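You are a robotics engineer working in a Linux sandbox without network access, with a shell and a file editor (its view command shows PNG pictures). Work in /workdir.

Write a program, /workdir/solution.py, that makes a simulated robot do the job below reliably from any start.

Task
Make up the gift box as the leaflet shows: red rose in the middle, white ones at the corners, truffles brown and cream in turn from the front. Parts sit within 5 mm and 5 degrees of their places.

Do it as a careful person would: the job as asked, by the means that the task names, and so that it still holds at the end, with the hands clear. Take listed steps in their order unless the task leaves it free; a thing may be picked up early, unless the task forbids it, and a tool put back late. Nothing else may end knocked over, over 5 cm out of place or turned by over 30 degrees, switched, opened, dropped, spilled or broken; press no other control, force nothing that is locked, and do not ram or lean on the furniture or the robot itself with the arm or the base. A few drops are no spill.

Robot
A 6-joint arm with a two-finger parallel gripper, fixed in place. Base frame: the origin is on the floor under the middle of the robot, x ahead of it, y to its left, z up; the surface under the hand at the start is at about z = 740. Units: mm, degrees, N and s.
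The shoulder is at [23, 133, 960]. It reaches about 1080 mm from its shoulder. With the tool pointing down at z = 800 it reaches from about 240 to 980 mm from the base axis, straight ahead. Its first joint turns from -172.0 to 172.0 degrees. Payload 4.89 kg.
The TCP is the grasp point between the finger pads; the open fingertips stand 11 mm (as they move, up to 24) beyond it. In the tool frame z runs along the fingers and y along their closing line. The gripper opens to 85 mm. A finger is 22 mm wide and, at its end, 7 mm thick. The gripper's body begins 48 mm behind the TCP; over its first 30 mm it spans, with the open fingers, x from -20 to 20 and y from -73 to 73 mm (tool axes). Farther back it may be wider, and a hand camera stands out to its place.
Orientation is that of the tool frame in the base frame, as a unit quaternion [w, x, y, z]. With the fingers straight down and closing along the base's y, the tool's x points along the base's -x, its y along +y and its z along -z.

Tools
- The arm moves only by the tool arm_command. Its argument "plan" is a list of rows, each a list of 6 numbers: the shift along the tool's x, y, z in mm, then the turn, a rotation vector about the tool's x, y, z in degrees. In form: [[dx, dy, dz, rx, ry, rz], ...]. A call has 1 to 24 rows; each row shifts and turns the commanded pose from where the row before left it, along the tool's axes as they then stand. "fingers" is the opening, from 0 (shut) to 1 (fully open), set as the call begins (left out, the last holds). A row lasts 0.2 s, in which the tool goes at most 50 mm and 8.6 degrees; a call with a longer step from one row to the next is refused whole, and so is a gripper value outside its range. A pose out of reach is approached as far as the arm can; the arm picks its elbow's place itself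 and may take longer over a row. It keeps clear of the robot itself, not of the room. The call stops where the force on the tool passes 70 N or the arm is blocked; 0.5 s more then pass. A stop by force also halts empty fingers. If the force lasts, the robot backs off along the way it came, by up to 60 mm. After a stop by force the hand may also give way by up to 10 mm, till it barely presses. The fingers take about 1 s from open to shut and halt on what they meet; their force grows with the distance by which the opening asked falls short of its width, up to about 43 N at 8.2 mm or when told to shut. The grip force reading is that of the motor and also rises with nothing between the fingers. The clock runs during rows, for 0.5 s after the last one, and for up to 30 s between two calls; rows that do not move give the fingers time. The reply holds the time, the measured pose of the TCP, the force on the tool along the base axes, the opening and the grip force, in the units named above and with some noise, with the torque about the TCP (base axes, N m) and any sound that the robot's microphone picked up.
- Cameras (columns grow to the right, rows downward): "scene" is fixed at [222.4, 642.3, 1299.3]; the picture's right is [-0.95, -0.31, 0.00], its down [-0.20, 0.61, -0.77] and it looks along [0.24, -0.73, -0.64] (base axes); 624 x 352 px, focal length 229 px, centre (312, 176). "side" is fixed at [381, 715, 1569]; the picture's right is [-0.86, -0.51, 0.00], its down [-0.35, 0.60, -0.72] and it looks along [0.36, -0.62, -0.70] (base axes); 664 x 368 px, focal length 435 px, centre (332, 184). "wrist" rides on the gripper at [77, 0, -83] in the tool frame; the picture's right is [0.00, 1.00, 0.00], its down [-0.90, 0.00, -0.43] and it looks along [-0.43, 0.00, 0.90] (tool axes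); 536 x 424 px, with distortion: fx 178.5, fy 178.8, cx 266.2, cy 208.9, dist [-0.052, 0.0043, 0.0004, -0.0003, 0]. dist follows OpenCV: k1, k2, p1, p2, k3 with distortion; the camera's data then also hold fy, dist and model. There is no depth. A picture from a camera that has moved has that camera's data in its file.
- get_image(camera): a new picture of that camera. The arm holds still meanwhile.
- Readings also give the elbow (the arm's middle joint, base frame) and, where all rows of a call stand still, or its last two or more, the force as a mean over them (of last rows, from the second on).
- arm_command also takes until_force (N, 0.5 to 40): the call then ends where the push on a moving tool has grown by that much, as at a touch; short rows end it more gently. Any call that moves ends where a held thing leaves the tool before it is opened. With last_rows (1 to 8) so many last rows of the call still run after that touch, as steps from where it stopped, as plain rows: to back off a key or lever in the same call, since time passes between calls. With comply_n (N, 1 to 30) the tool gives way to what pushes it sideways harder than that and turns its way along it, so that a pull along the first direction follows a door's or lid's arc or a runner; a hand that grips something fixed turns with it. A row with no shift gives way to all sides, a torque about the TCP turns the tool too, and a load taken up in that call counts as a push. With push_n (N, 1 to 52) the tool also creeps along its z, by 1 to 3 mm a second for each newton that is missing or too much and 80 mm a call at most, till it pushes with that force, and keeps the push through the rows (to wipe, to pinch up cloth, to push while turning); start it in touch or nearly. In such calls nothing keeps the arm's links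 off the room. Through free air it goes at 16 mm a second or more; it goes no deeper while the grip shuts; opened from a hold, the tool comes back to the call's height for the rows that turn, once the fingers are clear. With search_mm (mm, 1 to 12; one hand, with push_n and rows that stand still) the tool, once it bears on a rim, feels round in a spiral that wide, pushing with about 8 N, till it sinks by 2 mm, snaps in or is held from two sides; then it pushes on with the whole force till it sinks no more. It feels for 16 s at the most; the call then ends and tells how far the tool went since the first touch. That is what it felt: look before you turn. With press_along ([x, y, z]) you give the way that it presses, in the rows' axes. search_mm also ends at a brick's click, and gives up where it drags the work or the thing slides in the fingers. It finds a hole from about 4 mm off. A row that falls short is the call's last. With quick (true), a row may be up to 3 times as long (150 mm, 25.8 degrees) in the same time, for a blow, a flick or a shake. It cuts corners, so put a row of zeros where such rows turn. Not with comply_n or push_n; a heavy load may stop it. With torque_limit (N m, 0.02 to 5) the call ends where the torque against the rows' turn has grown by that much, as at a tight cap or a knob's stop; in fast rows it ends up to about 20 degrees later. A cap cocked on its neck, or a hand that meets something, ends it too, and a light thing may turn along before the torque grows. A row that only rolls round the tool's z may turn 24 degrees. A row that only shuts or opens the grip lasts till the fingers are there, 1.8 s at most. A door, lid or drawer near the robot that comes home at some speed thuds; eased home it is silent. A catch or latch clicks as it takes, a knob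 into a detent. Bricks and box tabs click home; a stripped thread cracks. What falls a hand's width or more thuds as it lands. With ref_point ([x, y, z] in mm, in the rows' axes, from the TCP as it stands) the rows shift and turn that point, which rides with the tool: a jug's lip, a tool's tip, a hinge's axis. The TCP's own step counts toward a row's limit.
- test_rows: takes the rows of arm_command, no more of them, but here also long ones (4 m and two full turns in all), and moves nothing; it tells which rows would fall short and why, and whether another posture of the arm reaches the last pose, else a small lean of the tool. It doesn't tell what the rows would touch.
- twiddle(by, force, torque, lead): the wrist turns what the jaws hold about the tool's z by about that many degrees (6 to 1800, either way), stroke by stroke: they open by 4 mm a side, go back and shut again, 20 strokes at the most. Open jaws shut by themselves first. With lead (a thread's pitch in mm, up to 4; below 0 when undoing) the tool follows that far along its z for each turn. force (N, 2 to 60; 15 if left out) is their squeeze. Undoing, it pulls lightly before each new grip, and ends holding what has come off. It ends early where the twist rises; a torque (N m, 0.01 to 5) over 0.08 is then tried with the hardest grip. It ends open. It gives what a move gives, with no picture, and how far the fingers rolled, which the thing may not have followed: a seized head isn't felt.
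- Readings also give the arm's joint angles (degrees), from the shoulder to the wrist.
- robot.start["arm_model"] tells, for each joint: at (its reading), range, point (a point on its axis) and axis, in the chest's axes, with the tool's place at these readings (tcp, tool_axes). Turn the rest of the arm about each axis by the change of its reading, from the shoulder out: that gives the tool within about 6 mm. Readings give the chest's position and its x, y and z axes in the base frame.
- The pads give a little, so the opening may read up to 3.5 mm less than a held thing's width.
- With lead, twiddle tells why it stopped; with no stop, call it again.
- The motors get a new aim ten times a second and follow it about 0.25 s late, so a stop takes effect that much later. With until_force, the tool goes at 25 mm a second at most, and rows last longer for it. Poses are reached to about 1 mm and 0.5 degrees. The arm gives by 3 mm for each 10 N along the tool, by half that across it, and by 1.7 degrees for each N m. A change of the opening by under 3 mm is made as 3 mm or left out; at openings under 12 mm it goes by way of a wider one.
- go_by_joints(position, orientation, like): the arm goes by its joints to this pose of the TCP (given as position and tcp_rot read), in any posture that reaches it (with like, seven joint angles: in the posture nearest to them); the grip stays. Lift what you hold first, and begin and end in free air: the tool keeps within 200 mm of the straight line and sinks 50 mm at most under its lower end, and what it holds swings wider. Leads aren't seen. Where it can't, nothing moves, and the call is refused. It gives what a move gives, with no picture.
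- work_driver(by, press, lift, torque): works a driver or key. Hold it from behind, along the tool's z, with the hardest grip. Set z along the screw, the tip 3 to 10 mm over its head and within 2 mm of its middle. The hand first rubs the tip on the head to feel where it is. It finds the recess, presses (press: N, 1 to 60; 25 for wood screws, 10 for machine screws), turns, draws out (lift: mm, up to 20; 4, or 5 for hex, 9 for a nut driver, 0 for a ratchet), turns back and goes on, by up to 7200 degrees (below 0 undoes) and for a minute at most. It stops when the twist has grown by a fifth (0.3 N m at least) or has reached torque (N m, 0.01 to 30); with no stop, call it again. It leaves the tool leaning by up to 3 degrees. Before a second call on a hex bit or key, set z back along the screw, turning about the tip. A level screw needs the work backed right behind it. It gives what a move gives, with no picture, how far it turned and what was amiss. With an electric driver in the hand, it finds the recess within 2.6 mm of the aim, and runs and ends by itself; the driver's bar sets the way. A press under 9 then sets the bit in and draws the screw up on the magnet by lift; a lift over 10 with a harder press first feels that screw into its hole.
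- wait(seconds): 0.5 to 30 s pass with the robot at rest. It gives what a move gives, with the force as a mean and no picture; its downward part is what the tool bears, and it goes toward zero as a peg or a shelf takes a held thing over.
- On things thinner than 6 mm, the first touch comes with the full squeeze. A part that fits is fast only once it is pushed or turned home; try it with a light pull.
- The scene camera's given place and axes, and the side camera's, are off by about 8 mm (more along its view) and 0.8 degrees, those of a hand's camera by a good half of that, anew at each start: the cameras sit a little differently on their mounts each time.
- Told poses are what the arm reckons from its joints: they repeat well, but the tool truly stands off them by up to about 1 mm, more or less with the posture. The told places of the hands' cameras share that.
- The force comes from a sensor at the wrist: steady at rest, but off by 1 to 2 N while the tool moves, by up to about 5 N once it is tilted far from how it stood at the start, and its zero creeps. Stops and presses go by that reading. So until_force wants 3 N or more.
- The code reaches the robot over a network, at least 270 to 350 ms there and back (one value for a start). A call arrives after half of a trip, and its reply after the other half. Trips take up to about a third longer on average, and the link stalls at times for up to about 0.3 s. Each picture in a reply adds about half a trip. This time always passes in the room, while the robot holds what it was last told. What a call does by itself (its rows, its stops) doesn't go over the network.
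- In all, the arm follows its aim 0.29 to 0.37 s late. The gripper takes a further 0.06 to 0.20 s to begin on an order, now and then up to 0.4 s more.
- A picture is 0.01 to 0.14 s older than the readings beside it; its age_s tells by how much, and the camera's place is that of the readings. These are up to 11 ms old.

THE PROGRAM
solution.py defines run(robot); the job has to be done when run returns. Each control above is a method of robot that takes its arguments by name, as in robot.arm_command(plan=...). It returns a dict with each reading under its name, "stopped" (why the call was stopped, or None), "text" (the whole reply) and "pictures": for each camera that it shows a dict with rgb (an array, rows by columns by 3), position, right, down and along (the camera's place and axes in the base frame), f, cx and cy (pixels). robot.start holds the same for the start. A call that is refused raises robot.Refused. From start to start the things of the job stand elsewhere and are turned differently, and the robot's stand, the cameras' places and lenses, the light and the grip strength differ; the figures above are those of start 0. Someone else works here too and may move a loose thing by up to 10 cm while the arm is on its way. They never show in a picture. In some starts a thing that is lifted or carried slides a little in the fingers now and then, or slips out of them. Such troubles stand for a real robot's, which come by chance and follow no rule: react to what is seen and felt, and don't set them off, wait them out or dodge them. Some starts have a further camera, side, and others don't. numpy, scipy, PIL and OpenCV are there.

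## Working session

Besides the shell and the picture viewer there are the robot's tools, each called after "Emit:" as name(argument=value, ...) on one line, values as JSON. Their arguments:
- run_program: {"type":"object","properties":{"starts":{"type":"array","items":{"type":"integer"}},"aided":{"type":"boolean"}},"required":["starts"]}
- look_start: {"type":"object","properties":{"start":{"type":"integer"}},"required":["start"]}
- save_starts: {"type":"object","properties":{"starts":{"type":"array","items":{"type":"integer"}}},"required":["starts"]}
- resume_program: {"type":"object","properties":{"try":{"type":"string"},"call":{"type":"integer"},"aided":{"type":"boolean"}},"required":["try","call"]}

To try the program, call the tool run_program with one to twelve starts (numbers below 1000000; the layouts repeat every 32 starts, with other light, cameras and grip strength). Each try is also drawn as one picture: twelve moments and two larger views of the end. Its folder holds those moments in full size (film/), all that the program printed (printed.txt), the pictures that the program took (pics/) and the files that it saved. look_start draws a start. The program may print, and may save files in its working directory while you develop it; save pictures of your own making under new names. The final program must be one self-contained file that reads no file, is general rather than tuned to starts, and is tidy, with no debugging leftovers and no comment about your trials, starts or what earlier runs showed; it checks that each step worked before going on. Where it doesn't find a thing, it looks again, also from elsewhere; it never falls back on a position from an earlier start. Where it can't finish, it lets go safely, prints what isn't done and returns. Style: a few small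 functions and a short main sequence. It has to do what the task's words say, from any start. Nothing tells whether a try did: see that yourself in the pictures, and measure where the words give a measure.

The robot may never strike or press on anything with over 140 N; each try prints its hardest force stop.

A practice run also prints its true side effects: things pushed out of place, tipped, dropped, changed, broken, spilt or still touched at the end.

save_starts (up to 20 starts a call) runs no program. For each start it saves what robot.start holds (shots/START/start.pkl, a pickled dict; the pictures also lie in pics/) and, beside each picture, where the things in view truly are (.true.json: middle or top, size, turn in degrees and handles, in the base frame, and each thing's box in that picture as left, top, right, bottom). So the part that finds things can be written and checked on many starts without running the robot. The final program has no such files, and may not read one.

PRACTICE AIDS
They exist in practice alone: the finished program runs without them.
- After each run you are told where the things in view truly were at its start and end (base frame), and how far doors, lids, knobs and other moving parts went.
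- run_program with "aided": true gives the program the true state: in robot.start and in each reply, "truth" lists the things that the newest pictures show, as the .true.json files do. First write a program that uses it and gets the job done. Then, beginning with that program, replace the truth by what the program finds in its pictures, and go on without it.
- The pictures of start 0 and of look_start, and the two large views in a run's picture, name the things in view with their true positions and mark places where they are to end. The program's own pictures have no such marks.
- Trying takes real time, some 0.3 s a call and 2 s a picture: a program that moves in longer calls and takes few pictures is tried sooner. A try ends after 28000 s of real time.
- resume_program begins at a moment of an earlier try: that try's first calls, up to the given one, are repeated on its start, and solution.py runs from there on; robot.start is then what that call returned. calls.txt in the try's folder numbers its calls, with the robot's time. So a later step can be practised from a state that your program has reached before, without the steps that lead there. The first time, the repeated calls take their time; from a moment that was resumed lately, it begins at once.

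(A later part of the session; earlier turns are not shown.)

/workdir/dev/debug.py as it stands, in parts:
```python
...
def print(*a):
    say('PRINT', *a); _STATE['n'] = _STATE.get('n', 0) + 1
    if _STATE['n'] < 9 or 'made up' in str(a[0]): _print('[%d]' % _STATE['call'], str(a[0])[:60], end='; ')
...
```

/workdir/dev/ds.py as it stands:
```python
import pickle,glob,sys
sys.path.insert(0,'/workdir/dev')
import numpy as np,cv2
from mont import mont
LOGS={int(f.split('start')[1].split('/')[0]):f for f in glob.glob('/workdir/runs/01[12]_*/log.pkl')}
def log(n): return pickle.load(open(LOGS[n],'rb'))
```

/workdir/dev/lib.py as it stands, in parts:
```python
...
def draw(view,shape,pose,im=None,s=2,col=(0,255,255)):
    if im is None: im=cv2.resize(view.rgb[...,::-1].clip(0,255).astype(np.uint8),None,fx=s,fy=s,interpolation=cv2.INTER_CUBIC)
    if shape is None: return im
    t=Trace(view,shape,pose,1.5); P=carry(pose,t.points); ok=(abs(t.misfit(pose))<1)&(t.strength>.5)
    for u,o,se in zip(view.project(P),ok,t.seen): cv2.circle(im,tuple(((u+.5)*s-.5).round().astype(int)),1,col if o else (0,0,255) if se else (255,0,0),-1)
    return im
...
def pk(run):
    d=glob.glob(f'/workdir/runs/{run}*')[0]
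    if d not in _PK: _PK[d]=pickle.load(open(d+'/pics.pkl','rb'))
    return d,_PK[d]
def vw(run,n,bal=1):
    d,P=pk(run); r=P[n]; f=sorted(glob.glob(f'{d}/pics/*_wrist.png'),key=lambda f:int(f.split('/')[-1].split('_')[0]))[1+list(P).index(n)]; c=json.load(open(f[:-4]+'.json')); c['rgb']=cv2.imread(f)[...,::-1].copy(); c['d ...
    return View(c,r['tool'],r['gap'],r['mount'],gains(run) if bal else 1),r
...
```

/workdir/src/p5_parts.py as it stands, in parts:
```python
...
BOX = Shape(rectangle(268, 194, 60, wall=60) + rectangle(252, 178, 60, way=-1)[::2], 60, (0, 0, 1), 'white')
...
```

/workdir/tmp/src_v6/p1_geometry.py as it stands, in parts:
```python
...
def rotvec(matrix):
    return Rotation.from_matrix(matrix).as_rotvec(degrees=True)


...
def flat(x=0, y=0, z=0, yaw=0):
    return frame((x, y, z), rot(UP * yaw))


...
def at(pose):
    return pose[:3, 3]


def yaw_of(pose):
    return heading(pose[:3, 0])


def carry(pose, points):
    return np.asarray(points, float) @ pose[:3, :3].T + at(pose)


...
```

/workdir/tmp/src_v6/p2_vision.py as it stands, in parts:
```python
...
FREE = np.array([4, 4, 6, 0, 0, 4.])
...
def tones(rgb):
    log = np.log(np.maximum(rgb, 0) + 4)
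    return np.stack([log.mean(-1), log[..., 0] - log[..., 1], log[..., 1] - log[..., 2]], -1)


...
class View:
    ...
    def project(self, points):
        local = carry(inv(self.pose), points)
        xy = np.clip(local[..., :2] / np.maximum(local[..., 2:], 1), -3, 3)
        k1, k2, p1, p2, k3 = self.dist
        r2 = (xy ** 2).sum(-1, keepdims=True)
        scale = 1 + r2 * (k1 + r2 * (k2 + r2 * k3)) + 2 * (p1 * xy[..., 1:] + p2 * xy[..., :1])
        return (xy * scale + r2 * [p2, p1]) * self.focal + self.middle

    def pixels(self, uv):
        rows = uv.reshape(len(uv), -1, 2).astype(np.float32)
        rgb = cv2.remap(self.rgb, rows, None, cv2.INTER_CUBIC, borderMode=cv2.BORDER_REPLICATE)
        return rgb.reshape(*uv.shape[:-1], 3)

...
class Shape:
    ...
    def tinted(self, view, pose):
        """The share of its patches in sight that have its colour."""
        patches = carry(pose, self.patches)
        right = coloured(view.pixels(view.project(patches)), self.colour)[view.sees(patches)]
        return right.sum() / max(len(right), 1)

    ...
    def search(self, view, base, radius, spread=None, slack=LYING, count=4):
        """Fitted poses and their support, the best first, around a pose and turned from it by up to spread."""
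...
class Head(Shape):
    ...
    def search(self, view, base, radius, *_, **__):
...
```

Emit:
run_program(starts=[206,208,209,210,211,212,214,215,216,217,223], aided=false)

```text
start 206: the program ran to its end; ended at 810 s after 406 calls; force stops 0; side effects: none; picture: runs/049_start206/film.png
truly, at the start (base frame, mm): wooden gift box middle [784.0, -59.0, 770.0], turned -96.0 degrees; plywood divider middle [625.0, -57.0, 771.0], turned 15.0 degrees; plastic liner middle [637.0, -304.0, 758.0], turned -90.0 degrees; foam bar middle [852.0, -276.0, 762.0], turned -6.0 degrees; foam bar middle [856.0, -373.0, 762.0], turned 168.0 degrees; foam bar middle [895.0, -514.0, 762.0], turned 42.0 degrees; short rose middle [759.0, 329.0, 795.0], turned -63.0 degrees; short rose middle [826.0, 365.0, 795.0], turned -23.0 degrees; short rose middle [760.0, 161.0, 795.0], turned 17.0 degrees; short rose middle [826.0, 195.0, 795.0], turned 57.0 degrees; short rose middle [897.0, 228.0, 795.0], turned 97.0 degrees; short rose middle [689.0, 293.0, 795.0], turned 137.0 degrees; short rose middle [859.0, 295.0, 795.0], turned 177.0 degrees; short rose middle [725.0, 226.0, 795.0], turned -143.0 degrees; short rose middle [793.0, 261.0, 795.0], turned -103.0 degrees; truffle insert middle [638.0, -522.0, 765.0], turned -178.0 degrees
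truly, at the end (base frame, mm): wooden gift box middle [784.0, -59.0, 770.0], turned -96.0 degrees; plywood divider middle [778.0, -115.0, 773.0], turned 84.0 degrees; plastic liner middle [788.0, -20.0, 766.0], turned -96.0 degrees; foam bar middle [734.0, -15.0, 774.0], turned -96.0 degrees; foam bar middle [844.0, -26.0, 774.0], turned -96.0 degrees; foam bar middle [788.0, -21.0, 774.0], turned 84.0 degrees; short rose middle [759.0, 329.0, 795.0], turned -63.0 degrees; short rose middle [826.0, 365.0, 795.0], turned -23.0 degrees; short rose middle [751.0, 180.0, 788.0], turned 19.0 degrees; short rose middle [826.0, 195.0, 795.0], turned 57.0 degrees; short rose middle [790.0, -22.0, 801.0], turned 145.0 degrees; short rose middle [689.0, 293.0, 795.0], turned 137.0 degrees; short rose middle [859.0, 295.0, 795.0], turned 177.0 degrees; short rose middle [724.0, 231.0, 795.0], turned -137.0 degrees; short rose middle [793.0, 261.0, 795.0], turned -103.0 degrees; truffle insert middle [774.0, -154.0, 773.0], turned -96.0 degrees
[54] liner: the liner is no longer there; [353] white rose: the rose's stem is not in sight; [357] white rose: the rose's stem is not in sight; [361] white rose: the rose's stem is not in sight; [365] white rose: the rose's stem is not in sight; [369] white rose: the rose's stem is not in sight; [373] white rose: the rose's stem is not in sight; [377] white rose: the rose's stem is not in sight;

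start 208: the program ran to its end; ended at 1196 s after 571 calls; force stops 0; side effects: none; picture: runs/049_start208/film.png
truly, at the start (base frame, mm): wooden gift box middle [707.0, -40.0, 770.0], turned -92.0 degrees; plywood divider middle [541.0, -46.0, 771.0], turned -6.0 degrees; plastic liner middle [580.0, -346.0, 758.0], turned -91.0 degrees; foam bar middle [809.0, -260.0, 762.0], turned -12.0 degrees; foam bar middle [935.0, -369.0, 762.0], turned -166.0 degrees; foam bar middle [846.0, -549.0, 762.0], turned -177.0 degrees; short rose middle [748.0, 346.0, 795.0], turned -82.0 degrees; short rose middle [823.0, 358.0, 795.0], turned -42.0 degrees; short rose middle [693.0, 187.0, 795.0], turned -2.0 degrees; short rose middle [767.0, 198.0, 795.0], turned 38.0 degrees; short rose middle [845.0, 205.0, 795.0], turned 78.0 degrees; short rose middle [670.0, 336.0, 795.0], turned 118.0 degrees; short rose middle [831.0, 281.0, 795.0], turned 158.0 degrees; short rose middle [682.0, 260.0, 795.0], turned -162.0 degrees; short rose middle [758.0, 270.0, 795.0], turned -122.0 degrees; truffle insert middle [649.0, -574.0, 765.0], turned -25.0 degrees
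truly, at the end (base frame, mm): wooden gift box middle [707.0, -40.0, 770.0], turned -92.0 degrees; plywood divider middle [704.0, -96.0, 773.0], turned -92.0 degrees; plastic liner middle [710.0, -2.0, 766.0], turned -92.0 degrees; foam bar middle [653.0, 0.0, 774.0], turned -93.0 degrees; foam bar middle [764.0, -4.0, 774.0], turned 88.0 degrees; foam bar middle [708.0, -2.0, 774.0], turned -93.0 degrees; short rose middle [657.0, 57.0, 801.0], turned -34.0 degrees; short rose middle [651.0, 0.0, 801.0], turned -43.0 degrees; short rose middle [767.0, 51.0, 801.0], turned -29.0 degrees; short rose middle [706.0, -59.0, 801.0], turned -43.0 degrees; short rose middle [710.0, -2.0, 801.0], turned 146.0 degrees; short rose middle [713.0, 52.0, 801.0], turned 138.0 degrees; short rose middle [651.0, -57.0, 801.0], turned 145.0 degrees; short rose middle [764.0, -4.0, 801.0], turned 136.0 degrees; short rose middle [761.0, -60.0, 801.0], turned 147.0 degrees; truffle insert middle [703.0, -135.0, 773.0], turned -92.0 degrees
[571] The gift box is made up.;

start 209: the program ran to its end; ended at 1364 s after 621 calls; force stops 0; side effects: none; picture: runs/049_start209/film.png
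truly, at the start (base frame, mm): wooden gift box middle [746.0, 62.0, 770.0], turned -88.0 degrees; plywood divider middle [552.0, 17.0, 771.0], turned -11.0 degrees; plastic liner middle [600.0, -270.0, 758.0], turned -8.0 degrees; foam bar middle [794.0, -138.0, 762.0], turned 0.0 degrees; foam bar middle [856.0, -244.0, 762.0], turned -3.0 degrees; foam bar middle [900.0, -318.0, 762.0], turned 0.0 degrees; short rose middle [766.0, 441.0, 795.0], turned -99.0 degrees; short rose middle [841.0, 431.0, 795.0], turned -59.0 degrees; short rose middle [667.0, 305.0, 795.0], turned -19.0 degrees; short rose middle [740.0, 294.0, 795.0], turned 21.0 degrees; short rose middle [817.0, 278.0, 795.0], turned 61.0 degrees; short rose middle [688.0, 454.0, 795.0], turned 101.0 degrees; short rose middle [826.0, 355.0, 795.0], turned 141.0 degrees; short rose middle [678.0, 378.0, 795.0], turned -179.0 degrees; short rose middle [753.0, 366.0, 795.0], turned -139.0 degrees; truffle insert middle [736.0, -457.0, 765.0], turned 87.0 degrees
truly, at the end (base frame, mm): wooden gift box middle [746.0, 62.0, 770.0], turned -88.0 degrees; plywood divider middle [748.0, 6.0, 773.0], turned -88.0 degrees; plastic liner middle [744.0, 102.0, 766.0], turned 92.0 degrees; foam bar middle [688.0, 99.0, 774.0], turned 92.0 degrees; foam bar middle [801.0, 104.0, 774.0], turned 92.0 degrees; foam bar middle [744.0, 101.0, 774.0], turned 91.0 degrees; short rose middle [685.0, 154.0, 801.0], turned 151.0 degrees; short rose middle [686.0, 98.0, 801.0], turned -40.0 degrees; short rose middle [800.0, 160.0, 801.0], turned -26.0 degrees; short rose middle [743.0, 158.0, 801.0], turned -40.0 degrees; short rose middle [742.0, 101.0, 801.0], turned -32.0 degrees; short rose middle [746.0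, 46.0, 801.0], turned 142.0 degrees; short rose middle [690.0, 42.0, 801.0], turned 151.0 degrees; short rose middle [801.0, 103.0, 801.0], turned 139.0 degrees; short rose middle [803.0, 47.0, 801.0], turned 148.0 degrees; truffle insert middle [750.0, -32.0, 773.0], turned -88.0 degrees
[118] foam bar: the part slipped out of the fingers; [309] card: the part slipped out of the fingers; [621] The gift box is made up.;

start 210: the program ran to its end; ended at 75 s after 26 calls; force stops 0; side effects: none; picture: runs/049_start210/film.png
truly, at the start (base frame, mm): wooden gift box middle [705.0, -51.0, 770.0], turned -83.0 degrees; plywood divider middle [546.0, -90.0, 771.0], turned 2.0 degrees; plastic liner middle [579.0, -359.0, 758.0], turned -2.0 degrees; foam bar middle [816.0, -267.0, 762.0], turned -3.0 degrees; foam bar middle [800.0, -345.0, 762.0], turned 0.0 degrees; foam bar middle [889.0, -501.0, 762.0], turned 113.0 degrees; short rose middle [699.0, 312.0, 795.0], turned -78.0 degrees; short rose middle [773.0, 330.0, 795.0], turned -38.0 degrees; short rose middle [657.0, 150.0, 795.0], turned 2.0 degrees; short rose middle [729.0, 166.0, 795.0], turned 42.0 degrees; short rose middle [807.0, 179.0, 795.0], turned 82.0 degrees; short rose middle [623.0, 296.0, 795.0], turned 122.0 degrees; short rose middle [787.0, 254.0, 795.0], turned 162.0 degrees; short rose middle [640.0, 222.0, 795.0], turned -158.0 degrees; short rose middle [715.0, 238.0, 795.0], turned -118.0 degrees; truffle insert middle [654.0, -581.0, 765.0], turned 145.0 degrees
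truly, at the end (base frame, mm): wooden gift box middle [705.0, -51.0, 770.0], turned -83.0 degrees; plywood divider middle [546.0, -90.0, 771.0], turned 2.0 degrees; plastic liner middle [579.0, -359.0, 758.0], turned -2.0 degrees; foam bar middle [816.0, -267.0, 762.0], turned -3.0 degrees; foam bar middle [800.0, -345.0, 762.0], turned 0.0 degrees; foam bar middle [889.0, -501.0, 762.0], turned 113.0 degrees; short rose middle [699.0, 312.0, 795.0], turned -78.0 degrees; short rose middle [773.0, 330.0, 795.0], turned -38.0 degrees; short rose middle [657.0, 150.0, 795.0], turned 2.0 degrees; short rose middle [729.0, 166.0, 795.0], turned 42.0 degrees; short rose middle [807.0, 179.0, 795.0], turned 82.0 degrees; short rose middle [623.0, 296.0, 795.0], turned 122.0 degrees; short rose middle [787.0, 254.0, 795.0], turned 162.0 degrees; short rose middle [640.0, 222.0, 795.0], turned -158.0 degrees; short rose middle [715.0, 238.0, 795.0], turned -118.0 degrees; truffle insert middle [654.0, -581.0, 765.0], turned 145.0 degrees
[25] Stopped, because the box is not in sight. Not done:;

start 211: the program ran to its end; ended at 1128 s after 539 calls; force stops 0; side effects: none; picture: runs/049_start211/film.png
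truly, at the start (base frame, mm): wooden gift box middle [754.0, 36.0, 770.0], turned -95.0 degrees; plywood divider middle [598.0, -47.0, 771.0], turned -11.0 degrees; plastic liner middle [647.0, -233.0, 758.0], turned -90.0 degrees; foam bar middle [873.0, -207.0, 762.0], turned -9.0 degrees; foam bar middle [871.0, -317.0, 762.0], turned 8.0 degrees; foam bar middle [811.0, -481.0, 762.0], turned 27.0 degrees; short rose middle [786.0, 401.0, 795.0], turned -93.0 degrees; short rose middle [862.0, 399.0, 795.0], turned -53.0 degrees; short rose middle [702.0, 255.0, 795.0], turned -13.0 degrees; short rose middle [776.0, 252.0, 795.0], turned 27.0 degrees; short rose middle [854.0, 245.0, 795.0], turned 67.0 degrees; short rose middle [707.0, 406.0, 795.0], turned 107.0 degrees; short rose middle [855.0, 322.0, 795.0], turned 147.0 degrees; short rose middle [705.0, 329.0, 795.0], turned -173.0 degrees; short rose middle [781.0, 325.0, 795.0], turned -133.0 degrees; truffle insert middle [633.0, -464.0, 765.0], turned -27.0 degrees
truly, at the end (base frame, mm): wooden gift box middle [754.0, 36.0, 770.0], turned -95.0 degrees; plywood divider middle [748.0, -20.0, 773.0], turned 85.0 degrees; plastic liner middle [757.0, 75.0, 766.0], turned -95.0 degrees; foam bar middle [700.0, 78.0, 774.0], turned -95.0 degrees; foam bar middle [813.0, 69.0, 774.0], turned 85.0 degrees; foam bar middle [757.0, 74.0, 774.0], turned 85.0 degrees; short rose middle [706.0, 135.0, 801.0], turned -35.0 degrees; short rose middle [698.0, 80.0, 801.0], turned -46.0 degrees; short rose middle [819.0, 125.0, 801.0], turned -32.0 degrees; short rose middle [750.0, 17.0, 801.0], turned -46.0 degrees; short rose middle [759.0, 74.0, 801.0], turned 141.0 degrees; short rose middle [763.0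, 128.0, 801.0], turned 134.0 degrees; short rose middle [695.0, 21.0, 801.0], turned 144.0 degrees; short rose middle [814.0, 68.0, 801.0], turned 134.0 degrees; short rose middle [807.0, 14.0, 801.0], turned 146.0 degrees; truffle insert middle [746.0, -59.0, 773.0], turned -95.0 degrees
[84] foam bar: the part slipped out of the fingers; [539] The gift box is made up.;

start 212: the program ran to its end; ended at 1237 s after 567 calls; force stops 0; side effects: none; picture: runs/049_start212/film.png
truly, at the start (base frame, mm): wooden gift box middle [819.0, 3.0, 770.0], turned -88.0 degrees; plywood divider middle [654.0, 13.0, 771.0], turned 9.0 degrees; plastic liner middle [706.0, -247.0, 758.0], turned -82.0 degrees; foam bar middle [872.0, -248.0, 762.0], turned 76.0 degrees; foam bar middle [738.0, -496.0, 762.0], turned 6.0 degrees; foam bar middle [894.0, -446.0, 762.0], turned 101.0 degrees; short rose middle [848.0, 362.0, 795.0], turned -89.0 degrees; short rose middle [924.0, 365.0, 795.0], turned -49.0 degrees; short rose middle [776.0, 210.0, 795.0], turned -9.0 degrees; short rose middle [850.0, 212.0, 795.0], turned 31.0 degrees; short rose middle [929.0, 211.0, 795.0], turned 71.0 degrees; short rose middle [769.0, 360.0, 795.0], turned 111.0 degrees; short rose middle [923.0, 288.0, 795.0], turned 151.0 degrees; short rose middle [773.0, 283.0, 795.0], turned -169.0 degrees; short rose middle [849.0, 285.0, 795.0], turned -129.0 degrees; truffle insert middle [676.0, -414.0, 765.0], turned -91.0 degrees
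truly, at the end (base frame, mm): wooden gift box middle [819.0, 3.0, 770.0], turned -88.0 degrees; plywood divider middle [821.0, -52.0, 773.0], turned 92.0 degrees; plastic liner middle [818.0, 42.0, 766.0], turned -88.0 degrees; foam bar middle [873.0, 44.0, 774.0], turned 92.0 degrees; foam bar middle [762.0, 41.0, 774.0], turned 92.0 degrees; foam bar middle [818.0, 41.0, 774.0], turned 92.0 degrees; short rose middle [761.0, 97.0, 801.0], turned -29.0 degrees; short rose middle [761.0, 43.0, 801.0], turned -38.0 degrees; short rose middle [871.0, 101.0, 801.0], turned -25.0 degrees; short rose middle [821.0, -15.0, 801.0], turned -40.0 degrees; short rose middle [818.0, 40.0, 801.0], turned -26.0 degrees; short rose middle [819.0, 96.0, 801.0], turned 143.0 degrees; short rose middle [763.0, -16.0, 801.0], turned 150.0 degrees; short rose middle [875.0, 42.0, 801.0], turned 141.0 degrees; short rose middle [878.0, -11.0, 801.0], turned 151.0 degrees; truffle insert middle [824.0, -92.0, 773.0], turned -88.0 degrees
[567] The gift box is made up.;

start 214: the program ran to its end; ended at 1095 s after 540 calls; force stops 0; side effects: none; picture: runs/049_start214/film.png
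truly, at the start (base frame, mm): wooden gift box middle [796.0, 65.0, 770.0], turned -91.0 degrees; plywood divider middle [622.0, 83.0, 771.0], turned -35.0 degrees; plastic liner middle [650.0, -257.0, 758.0], turned -95.0 degrees; foam bar middle [850.0, -143.0, 762.0], turned 2.0 degrees; foam bar middle [863.0, -236.0, 762.0], turned 6.0 degrees; foam bar middle [943.0, -391.0, 762.0], turned -146.0 degrees; short rose middle [773.0, 412.0, 795.0], turned -83.0 degrees; short rose middle [848.0, 423.0, 795.0], turned -43.0 degrees; short rose middle [715.0, 254.0, 795.0], turned -3.0 degrees; short rose middle [788.0, 263.0, 795.0], turned 37.0 degrees; short rose middle [867.0, 269.0, 795.0], turned 77.0 degrees; short rose middle [695.0, 403.0, 795.0], turned 117.0 degrees; short rose middle [854.0, 346.0, 795.0], turned 156.0 degrees; short rose middle [705.0, 327.0, 795.0], turned -163.0 degrees; short rose middle [781.0, 336.0, 795.0], turned -123.0 degrees; truffle insert middle [720.0, -462.0, 765.0], turned -1.0 degrees
truly, at the end (base frame, mm): wooden gift box middle [796.0, 65.0, 770.0], turned -91.0 degrees; plywood divider middle [795.0, 8.0, 773.0], turned -91.0 degrees; plastic liner middle [797.0, 103.0, 766.0], turned -91.0 degrees; foam bar middle [742.0, 104.0, 774.0], turned 88.0 degrees; foam bar middle [853.0, 102.0, 774.0], turned 89.0 degrees; foam bar middle [796.0, 102.0, 774.0], turned -92.0 degrees; short rose middle [745.0, 160.0, 801.0], turned -32.0 degrees; short rose middle [742.0, 106.0, 801.0], turned -43.0 degrees; short rose middle [854.0, 159.0, 801.0], turned -28.0 degrees; short rose middle [793.0, 47.0, 801.0], turned -44.0 degrees; short rose middle [799.0, 103.0, 801.0], turned 148.0 degrees; short rose middle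 [800.0, 157.0, 801.0], turned 138.0 degrees; short rose middle [740.0, 47.0, 801.0], turned 145.0 degrees; short rose middle [854.0, 100.0, 801.0], turned 136.0 degrees; short rose middle [852.0, 45.0, 801.0], turned 146.0 degrees; truffle insert middle [795.0, -31.0, 773.0], turned -92.0 degrees
[540] The gift box is made up.;

start 215: the program ran to its end; ended at 1532 s after 652 calls; force stops 0; side effects: none; picture: runs/049_start215/film.png
truly, at the start (base frame, mm): wooden gift box middle [797.0, 65.0, 770.0], turned -85.0 degrees; plywood divider middle [645.0, -16.0, 771.0], turned 7.0 degrees; plastic liner middle [656.0, -210.0, 758.0], turned -88.0 degrees; foam bar middle [844.0, -143.0, 762.0], turned -4.0 degrees; foam bar middle [882.0, -268.0, 762.0], turned -9.0 degrees; foam bar middle [839.0, -407.0, 762.0], turned 79.0 degrees; short rose middle [788.0, 439.0, 795.0], turned -91.0 degrees; short rose middle [864.0, 439.0, 795.0], turned -51.0 degrees; short rose middle [709.0, 290.0, 795.0], turned -11.0 degrees; short rose middle [783.0, 289.0, 795.0], turned 29.0 degrees; short rose middle [861.0, 285.0, 795.0], turned 69.0 degrees; short rose middle [709.0, 440.0, 795.0], turned 109.0 degrees; short rose middle [859.0, 362.0, 795.0], turned 149.0 degrees; short rose middle [709.0, 364.0, 795.0], turned -171.0 degrees; short rose middle [785.0, 362.0, 795.0], turned -131.0 degrees; truffle insert middle [659.0, -366.0, 765.0], turned -79.0 degrees
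truly, at the end (base frame, mm): wooden gift box middle [797.0, 65.0, 770.0], turned -85.0 degrees; plywood divider middle [802.0, 9.0, 773.0], turned 96.0 degrees; plastic liner middle [794.0, 104.0, 766.0], turned -85.0 degrees; foam bar middle [739.0, 97.0, 774.0], turned 95.0 degrees; foam bar middle [849.0, 108.0, 774.0], turned 96.0 degrees; foam bar middle [794.0, 103.0, 774.0], turned -85.0 degrees; short rose middle [736.0, 153.0, 801.0], turned -25.0 degrees; short rose middle [737.0, 97.0, 801.0], turned -39.0 degrees; short rose middle [845.0, 163.0, 801.0], turned -22.0 degrees; short rose middle [800.0, 47.0, 801.0], turned -36.0 degrees; short rose middle [793.0, 102.0, 801.0], turned -29.0 degrees; short rose middle [790.0, 157.0, 801.0], turned 146.0 degrees; short rose middle [745.0, 40.0, 801.0], turned 154.0 degrees; short rose middle [850.0, 107.0, 801.0], turned 143.0 degrees; short rose middle [855.0, 52.0, 801.0], turned 153.0 degrees; truffle insert middle [806.0, -30.0, 773.0], turned -84.0 degrees
[39] divider: the part slipped out of the fingers; [222] foam bar: the part slipped out of the fingers; [652] The gift box is made up.;

start 216: the program ran to its end; ended at 1164 s after 543 calls; force stops 0; side effects: none; picture: runs/049_start216/film.png
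truly, at the start (base frame, mm): wooden gift box middle [342.0, -592.0, 770.0], turned -175.0 degrees; plywood divider middle [285.0, -401.0, 771.0], turned -71.0 degrees; plastic liner middle [89.0, -474.0, 758.0], turned 180.0 degrees; foam bar middle [124.0, -657.0, 762.0], turned -89.0 degrees; foam bar middle [72.0, -844.0, 762.0], turned 88.0 degrees; foam bar middle [-66.0, -729.0, 762.0], turned -131.0 degrees; short rose middle [696.0, -553.0, 795.0], turned -165.0 degrees; short rose middle [717.0, -626.0, 795.0], turned -125.0 degrees; short rose middle [532.0, -518.0, 795.0], turned -85.0 degrees; short rose middle [551.0, -589.0, 795.0], turned -45.0 degrees; short rose middle [568.0, -666.0, 795.0], turned -5.0 degrees; short rose middle [676.0, -477.0, 795.0], turned 35.0 degrees; short rose middle [642.0, -643.0, 795.0], turned 75.0 degrees; short rose middle [603.0, -498.0, 795.0], turned 115.0 degrees; short rose middle [622.0, -572.0, 795.0], turned 155.0 degrees; truffle insert middle [-131.0, -504.0, 765.0], turned -3.0 degrees
truly, at the end (base frame, mm): wooden gift box middle [342.0, -592.0, 770.0], turned -175.0 degrees; plywood divider middle [286.0, -597.0, 773.0], turned 5.0 degrees; plastic liner middle [381.0, -587.0, 766.0], turned -175.0 degrees; foam bar middle [375.0, -533.0, 774.0], turned -176.0 degrees; foam bar middle [380.0, -588.0, 774.0], turned 5.0 degrees; foam bar middle [385.0, -644.0, 774.0], turned -175.0 degrees; short rose middle [432.0, -530.0, 801.0], turned -117.0 degrees; short rose middle [377.0, -533.0, 801.0], turned -126.0 degrees; short rose middle [442.0, -639.0, 801.0], turned -112.0 degrees; short rose middle [437.0, -584.0, 801.0], turned -128.0 degrees; short rose middle [381.0, -591.0, 801.0], turned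 62.0 degrees; short rose middle [323.0, -595.0, 801.0], turned 54.0 degrees; short rose middle [318.0, -537.0, 801.0], turned 62.0 degrees; short rose middle [383.0, -645.0, 801.0], turned 53.0 degrees; short rose middle [328.0, -648.0, 801.0], turned 63.0 degrees; truffle insert middle [246.0, -602.0, 773.0], turned -175.0 degrees
[543] The gift box is made up.;

start 217: the program ran to its end; ended at 1082 s after 537 calls; force stops 0; side effects: none; picture: runs/049_start217/film.png
truly, at the start (base frame, mm): wooden gift box middle [818.0, -7.0, 770.0], turned -100.0 degrees; plywood divider middle [641.0, -40.0, 771.0], turned 1.0 degrees; plastic liner middle [681.0, -266.0, 758.0], turned -86.0 degrees; foam bar middle [895.0, -285.0, 762.0], turned 29.0 degrees; foam bar middle [773.0, -524.0, 762.0], turned 12.0 degrees; foam bar middle [921.0, -411.0, 762.0], turned 7.0 degrees; short rose middle [852.0, 360.0, 795.0], turned -83.0 degrees; short rose middle [927.0, 371.0, 795.0], turned -43.0 degrees; short rose middle [796.0, 201.0, 795.0], turned -3.0 degrees; short rose middle [869.0, 211.0, 795.0], turned 37.0 degrees; short rose middle [948.0, 218.0, 795.0], turned 77.0 degrees; short rose middle [774.0, 350.0, 795.0], turned 117.0 degrees; short rose middle [934.0, 294.0, 795.0], turned 157.0 degrees; short rose middle [785.0, 274.0, 795.0], turned -163.0 degrees; short rose middle [861.0, 284.0, 795.0], turned -123.0 degrees; truffle insert middle [715.0, -429.0, 765.0], turned -86.0 degrees
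truly, at the end (base frame, mm): wooden gift box middle [818.0, -7.0, 770.0], turned -100.0 degrees; plywood divider middle [808.0, -63.0, 773.0], turned 80.0 degrees; plastic liner middle [825.0, 31.0, 766.0], turned -100.0 degrees; foam bar middle [824.0, 31.0, 774.0], turned 80.0 degrees; foam bar middle [770.0, 41.0, 774.0], turned 80.0 degrees; foam bar middle [879.0, 21.0, 774.0], turned 80.0 degrees; short rose middle [782.0, 95.0, 801.0], turned -42.0 degrees; short rose middle [771.0, 40.0, 801.0], turned -51.0 degrees; short rose middle [890.0, 77.0, 801.0], turned -36.0 degrees; short rose middle [814.0, -23.0, 801.0], turned -51.0 degrees; short rose middle [824.0, 30.0, 801.0], turned 141.0 degrees; short rose middle [835.0, 84.0, 801.0], turned 128.0 degrees; short rose middle [760.0, -16.0, 801.0], turned 139.0 degrees; short rose middle [880.0, 19.0, 801.0], turned 129.0 degrees; short rose middle [868.0, -34.0, 801.0], turned 140.0 degrees; truffle insert middle [802.0, -101.0, 773.0], turned -100.0 degrees
[102] foam bar: the foam bar is no longer there; [537] The gift box is made up.;

start 223: the program ran to its end; ended at 1048 s after 508 calls; force stops 0; side effects: none; picture: runs/049_start223/film.png
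truly, at the start (base frame, mm): wooden gift box middle [755.0, 115.0, 770.0], turned -87.0 degrees; plywood divider middle [602.0, 38.0, 771.0], turned -12.0 degrees; plastic liner middle [653.0, -156.0, 758.0], turned -92.0 degrees; foam bar middle [879.0, -101.0, 762.0], turned 8.0 degrees; foam bar middle [913.0, -187.0, 762.0], turned 4.0 degrees; foam bar middle [870.0, -364.0, 762.0], turned 30.0 degrees; short rose middle [791.0, 471.0, 795.0], turned -94.0 degrees; short rose middle [867.0, 468.0, 795.0], turned -54.0 degrees; short rose middle [705.0, 326.0, 795.0], turned -14.0 degrees; short rose middle [779.0, 322.0, 795.0], turned 26.0 degrees; short rose middle [857.0, 314.0, 795.0], turned 66.0 degrees; short rose middle [712.0, 477.0, 795.0], turned 106.0 degrees; short rose middle [859.0, 391.0, 795.0], turned 146.0 degrees; short rose middle [709.0, 400.0, 795.0], turned -174.0 degrees; short rose middle [785.0, 395.0, 795.0], turned -134.0 degrees; truffle insert middle [645.0, -364.0, 765.0], turned -23.0 degrees
truly, at the end (base frame, mm): wooden gift box middle [755.0, 115.0, 770.0], turned -87.0 degrees; plywood divider middle [758.0, 59.0, 773.0], turned -86.0 degrees; plastic liner middle [752.0, 154.0, 766.0], turned -87.0 degrees; foam bar middle [696.0, 150.0, 774.0], turned -87.0 degrees; foam bar middle [808.0, 158.0, 774.0], turned 94.0 degrees; foam bar middle [752.0, 153.0, 774.0], turned 94.0 degrees; short rose middle [694.0, 206.0, 801.0], turned -29.0 degrees; short rose middle [696.0, 150.0, 801.0], turned -44.0 degrees; short rose middle [805.0, 213.0, 801.0], turned -24.0 degrees; short rose middle [749.0, 209.0, 801.0], turned -37.0 degrees; short rose middle [751.0, 153.0, 801.0], turned -32.0 degrees; short rose middle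 [756.0, 96.0, 801.0], turned 144.0 degrees; short rose middle [699.0, 93.0, 801.0], turned 154.0 degrees; short rose middle [808.0, 156.0, 801.0], turned 143.0 degrees; short rose middle [811.0, 101.0, 801.0], turned 149.0 degrees; truffle insert middle [761.0, 20.0, 773.0], turned -87.0 degrees
[50] liner: the liner is no longer there; [508] The gift box is made up.;
```

```bash
cd /workdir; cat runs/049_start210/log.txt | cut -c1-170 | head -40; awk '/INSTALL white/{f=1} f' runs/049_start206/log.txt | cut -c1-170 | head -30;  python3 -c "
from PIL import Image
import glob
fs=sorted(glob.glob('runs/049_start210/pics/*_wrist.png'))[1:13]
ims=[Image.open(f).resize((402,318)) for f in fs]
W,H=ims[0].size
o=Image.new('RGB',(W*4,H*3))
for i,m in enumerate(ims): o.paste(m,(W*(i%4),H*(i//4)))
o.save('tmp/v.png')"
```

```text
[2 2s]   find_box -> None (698.8 -52.1 740.0 y-83.6)
[4 8s]     search white [[(697.6 -69.3 749.0 y-83.4) 0.55] [(713.3 -64.5 743.7 y-83.7) 0.54] [(710.6 -45.6 741.6 y-83.6) 0.36]]
[25 71s] PRINT Stopped, because the box is not in sight. Not done: divider, liner, foam bar, foam bar, foam bar, insert, brown truffle, cream truffle, brown truffle, crea
[26 75s] END real 82 s
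[315 688s] INSTALL white rose
[317 691s]     search white [[(791.9 254.6 745.0 y-113.7) 1.00] [(758.1 163.9 745.0 y-1.5) 1.00] [(650.1 172.9 745.0 y48.6) 0.28]]
[317 691s]   plan_grip white rose white(758.1 163.9 745.0 y-1.5)1.00 -> [(758.1 163.9 832.3 y-174.5) (758.1 163.9 745.0 y-1.5)] 
[318 694s]    grip 52.0 -> 52.5 f0.0 F[-0.4, -0.5, -0.2]
[320 697s]     fit white by (0.0 0.0 0.0 y0.0) 0.92
[325 707s]   enter (758.1 163.9 832.3 y-174.5) 28 -> -0.33 
[326 709s]    grip 30.2 -> 34.1 f13.1 F[-0.5, -0.5, 2.6]
[327 711s] PUT white rose
[331 714s]   see_stem -> None [-1.5 -6.1 87.3]
[333 717s]     fit white by (0.3 0.0 0.0 y0.0) 1.00
[333 717s]     fit green by (-0.5 0.0 0.0 y-0.0) 0.93
[333 717s]   see_built v foam bar -> True (-38.6 55.8 12.0 y-0.3)
[337 727s]    STOP stopped in row 5: the force on the tool changed by as much a  [849.2, 28.7, 881.2] [-0.5, -0.1, 0.2] [0.02, -0.06, 0.02] 33.5
[337 727s]   enter (847.5 28.2 836.5 y135.6 t4.1) 47 -> 44.74 
[342 734s]   see_stem -> None [ -1.5 -11.8  87.3]
[344 738s]     fit white by (-0.5 0.1 0.0 y0.0) 1.00
[344 738s]     fit green by (-0.2 0.0 0.0 y-0.0) 1.00
[344 738s]   see_built v foam bar -> True (-38.8 55.9 12.0 y-0.4)
[348 748s]    STOP stopped in row 6: the force on the tool changed by as much a  [850.1, 28.5, 880.6] [-0.9, 0.2, 1.2] [-0.02, 0.0, 0.0] 33.3
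[348 748s]   enter (848.3 28.8 837.1 y135.7 t7.7) 47 -> 43.57 
[353 754s] PRINT white rose: the rose's stem is not in sight
[353 754s] PUT white rose
[357 758s] PRINT white rose: the rose's stem is not in sight
[357 758s] PUT white rose
[361 762s] PRINT white rose: the rose's stem is not in sight
[361 762s] PUT white rose
[365 766s] PRINT white rose: the rose's stem is not in sight
[365 766s] PUT white rose
[369 769s] PRINT white rose: the rose's stem is not in sight
[369 769s] PUT white rose
```

View /workdir/tmp/v.png

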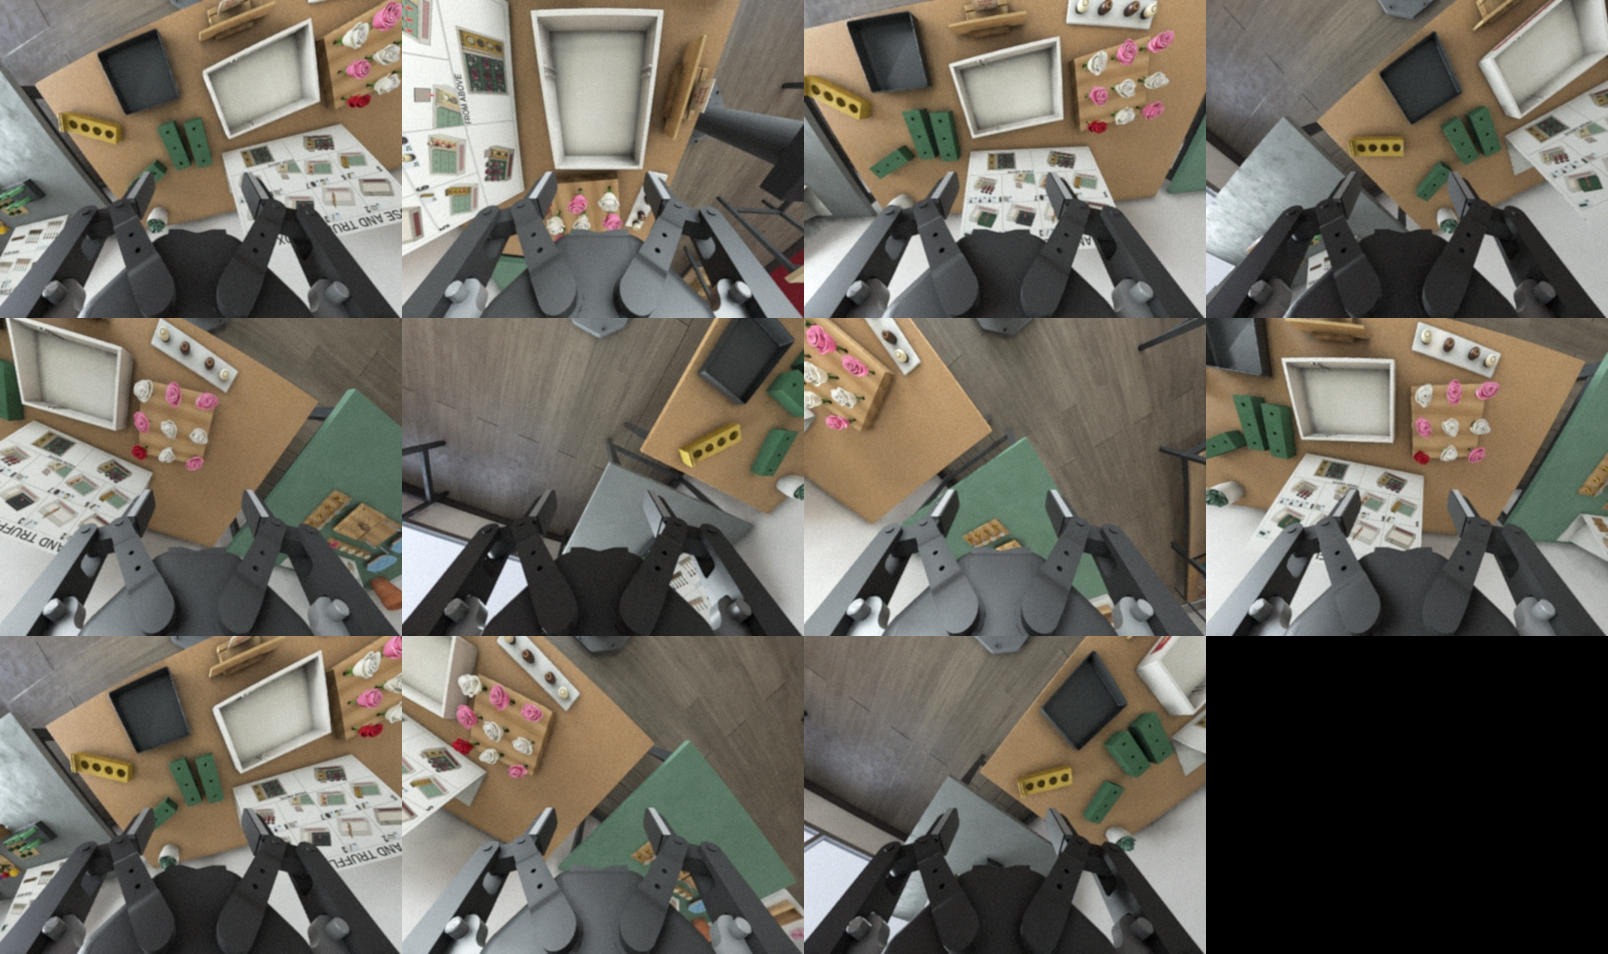

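```bash
cd /workdir; cat > tmp/c3.py <<'E'
import sys; sys.path.insert(0,'dev')
from lib import *
run='049_start210'; d,P=pk(run); ks=sorted(P); T=flat(705,-51,740,-83); ims=[]
for k in ks[:3]+[ks[7]]:
    v,r=vw(run,k,0); print(k,'mount',at(r['mount']),rotvec(r['mount'][:3,:3]))
    for m in (r['mount'],np.eye(4)):
        v.pose=v.told@m
        f=BOX.search(v,flat(705,-51,740),100,slack=FREE)
        print('   ',[(at(p).round(1).tolist(),round(yaw_of(p),1),round(s,2),round(BOX.tinted(v,p),2)) for p,s in f[:3]])
    p=f[0][0]; ims.append(draw(v,BOX,p,s=1.5) if 0 else draw(v,BOX,p)[:560,150:900])
    print('   paint',np.median(tones(v.pixels(v.project(carry(p,BOX.patches)))),axis=0))
cv2.imwrite('tmp/v.png',np.vstack([np.hstack(ims[:2]),np.hstack(ims[2:])]))
E
python3 tmp/c3.py
```

```text
2 mount [0. 0. 0.] [0. 0. 0.]
    [([698.8, -52.1, 725.9], np.float64(-83.6), np.float64(0.88), np.float64(1.0)), ([740.4, -85.1, 729.7], np.float64(6.5), np.float64(0.51), np.float64(0.8)), ([734.6, -22.3, 740.7], np.float64(6.3), np.float64(0.46), np.float64(0.79))]
    [([698.8, -52.1, 725.9], np.float64(-83.6), np.float64(0.88), np.float64(1.0)), ([740.4, -85.1, 729.7], np.float64(6.5), np.float64(0.51), np.float64(0.8)), ([734.6, -22.3, 740.7], np.float64(6.3), np.float64(0.46), np.float64(0.79))]
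   paint [5.38 0.   0.04]
4 mount [0. 0. 0.] [0. 0. 0.]
    [([667.2, -89.4, 738.0], np.float64(6.5), np.float64(0.47), np.float64(0.62)), ([751.0, -78.6, 740.8], np.float64(6.4), np.float64(0.46), np.float64(0.8)), ([747.0, -25.2, 746.2], np.float64(6.2), np.float64(0.44), np.float64(0.77))]
    [([667.2, -89.4, 738.0], np.float64(6.5), np.float64(0.47), np.float64(0.62)), ([751.0, -78.6, 740.8], np.float64(6.4), np.float64(0.46), np.float64(0.8)), ([747.0, -25.2, 746.2], np.float64(6.2), np.float64(0.44), np.float64(0.77))]
   paint [5.26 0.   0.06]
6 mount [ 0.4  -3.82  7.93] [-0.07 -0.24 -0.11]
    [([657.8, -87.4, 746.2], np.float64(6.6), np.float64(0.51), np.float64(0.67)), ([744.1, -80.6, 736.1], np.float64(6.4), np.float64(0.48), np.float64(0.81)), ([738.8, -22.8, 741.0], np.float64(6.3), np.float64(0.44), np.float64(0.77))]
    [([698.7, -52.9, 725.3], np.float64(-83.5), np.float64(0.95), np.float64(1.0)), ([742.9, -80.3, 740.8], np.float64(6.6), np.float64(0.47), np.float64(0.8)), ([735.9, -17.9, 741.4], np.float64(6.4), np.float64(0.43), np.float64(0.76))]
   paint [5.4  0.   0.04]
18 mount [ 0.4  -3.82  7.93] [-0.07 -0.24 -0.11]
    [([660.6, -79.5, 740.3], np.float64(6.6), np.float64(0.55), np.float64(0.8)), ([740.1, -14.5, 744.4], np.float64(6.5), np.float64(0.52), np.float64(0.77)), ([744.8, -71.5, 738.0], np.float64(6.6), np.float64(0.49), np.float64(0.79))]
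    [([699.2, -54.9, 724.9], np.float64(-83.5), np.float64(0.99), np.float64(1.0)), ([742.4, -76.6, 737.4], np.float64(6.8), np.float64(0.47), np.float64(0.78)), ([738.4, -13.4, 749.0], np.float64(6.6), np.float64(0.46), np.float64(0.75))]
   paint [ 5.38 -0.    0.04]
```

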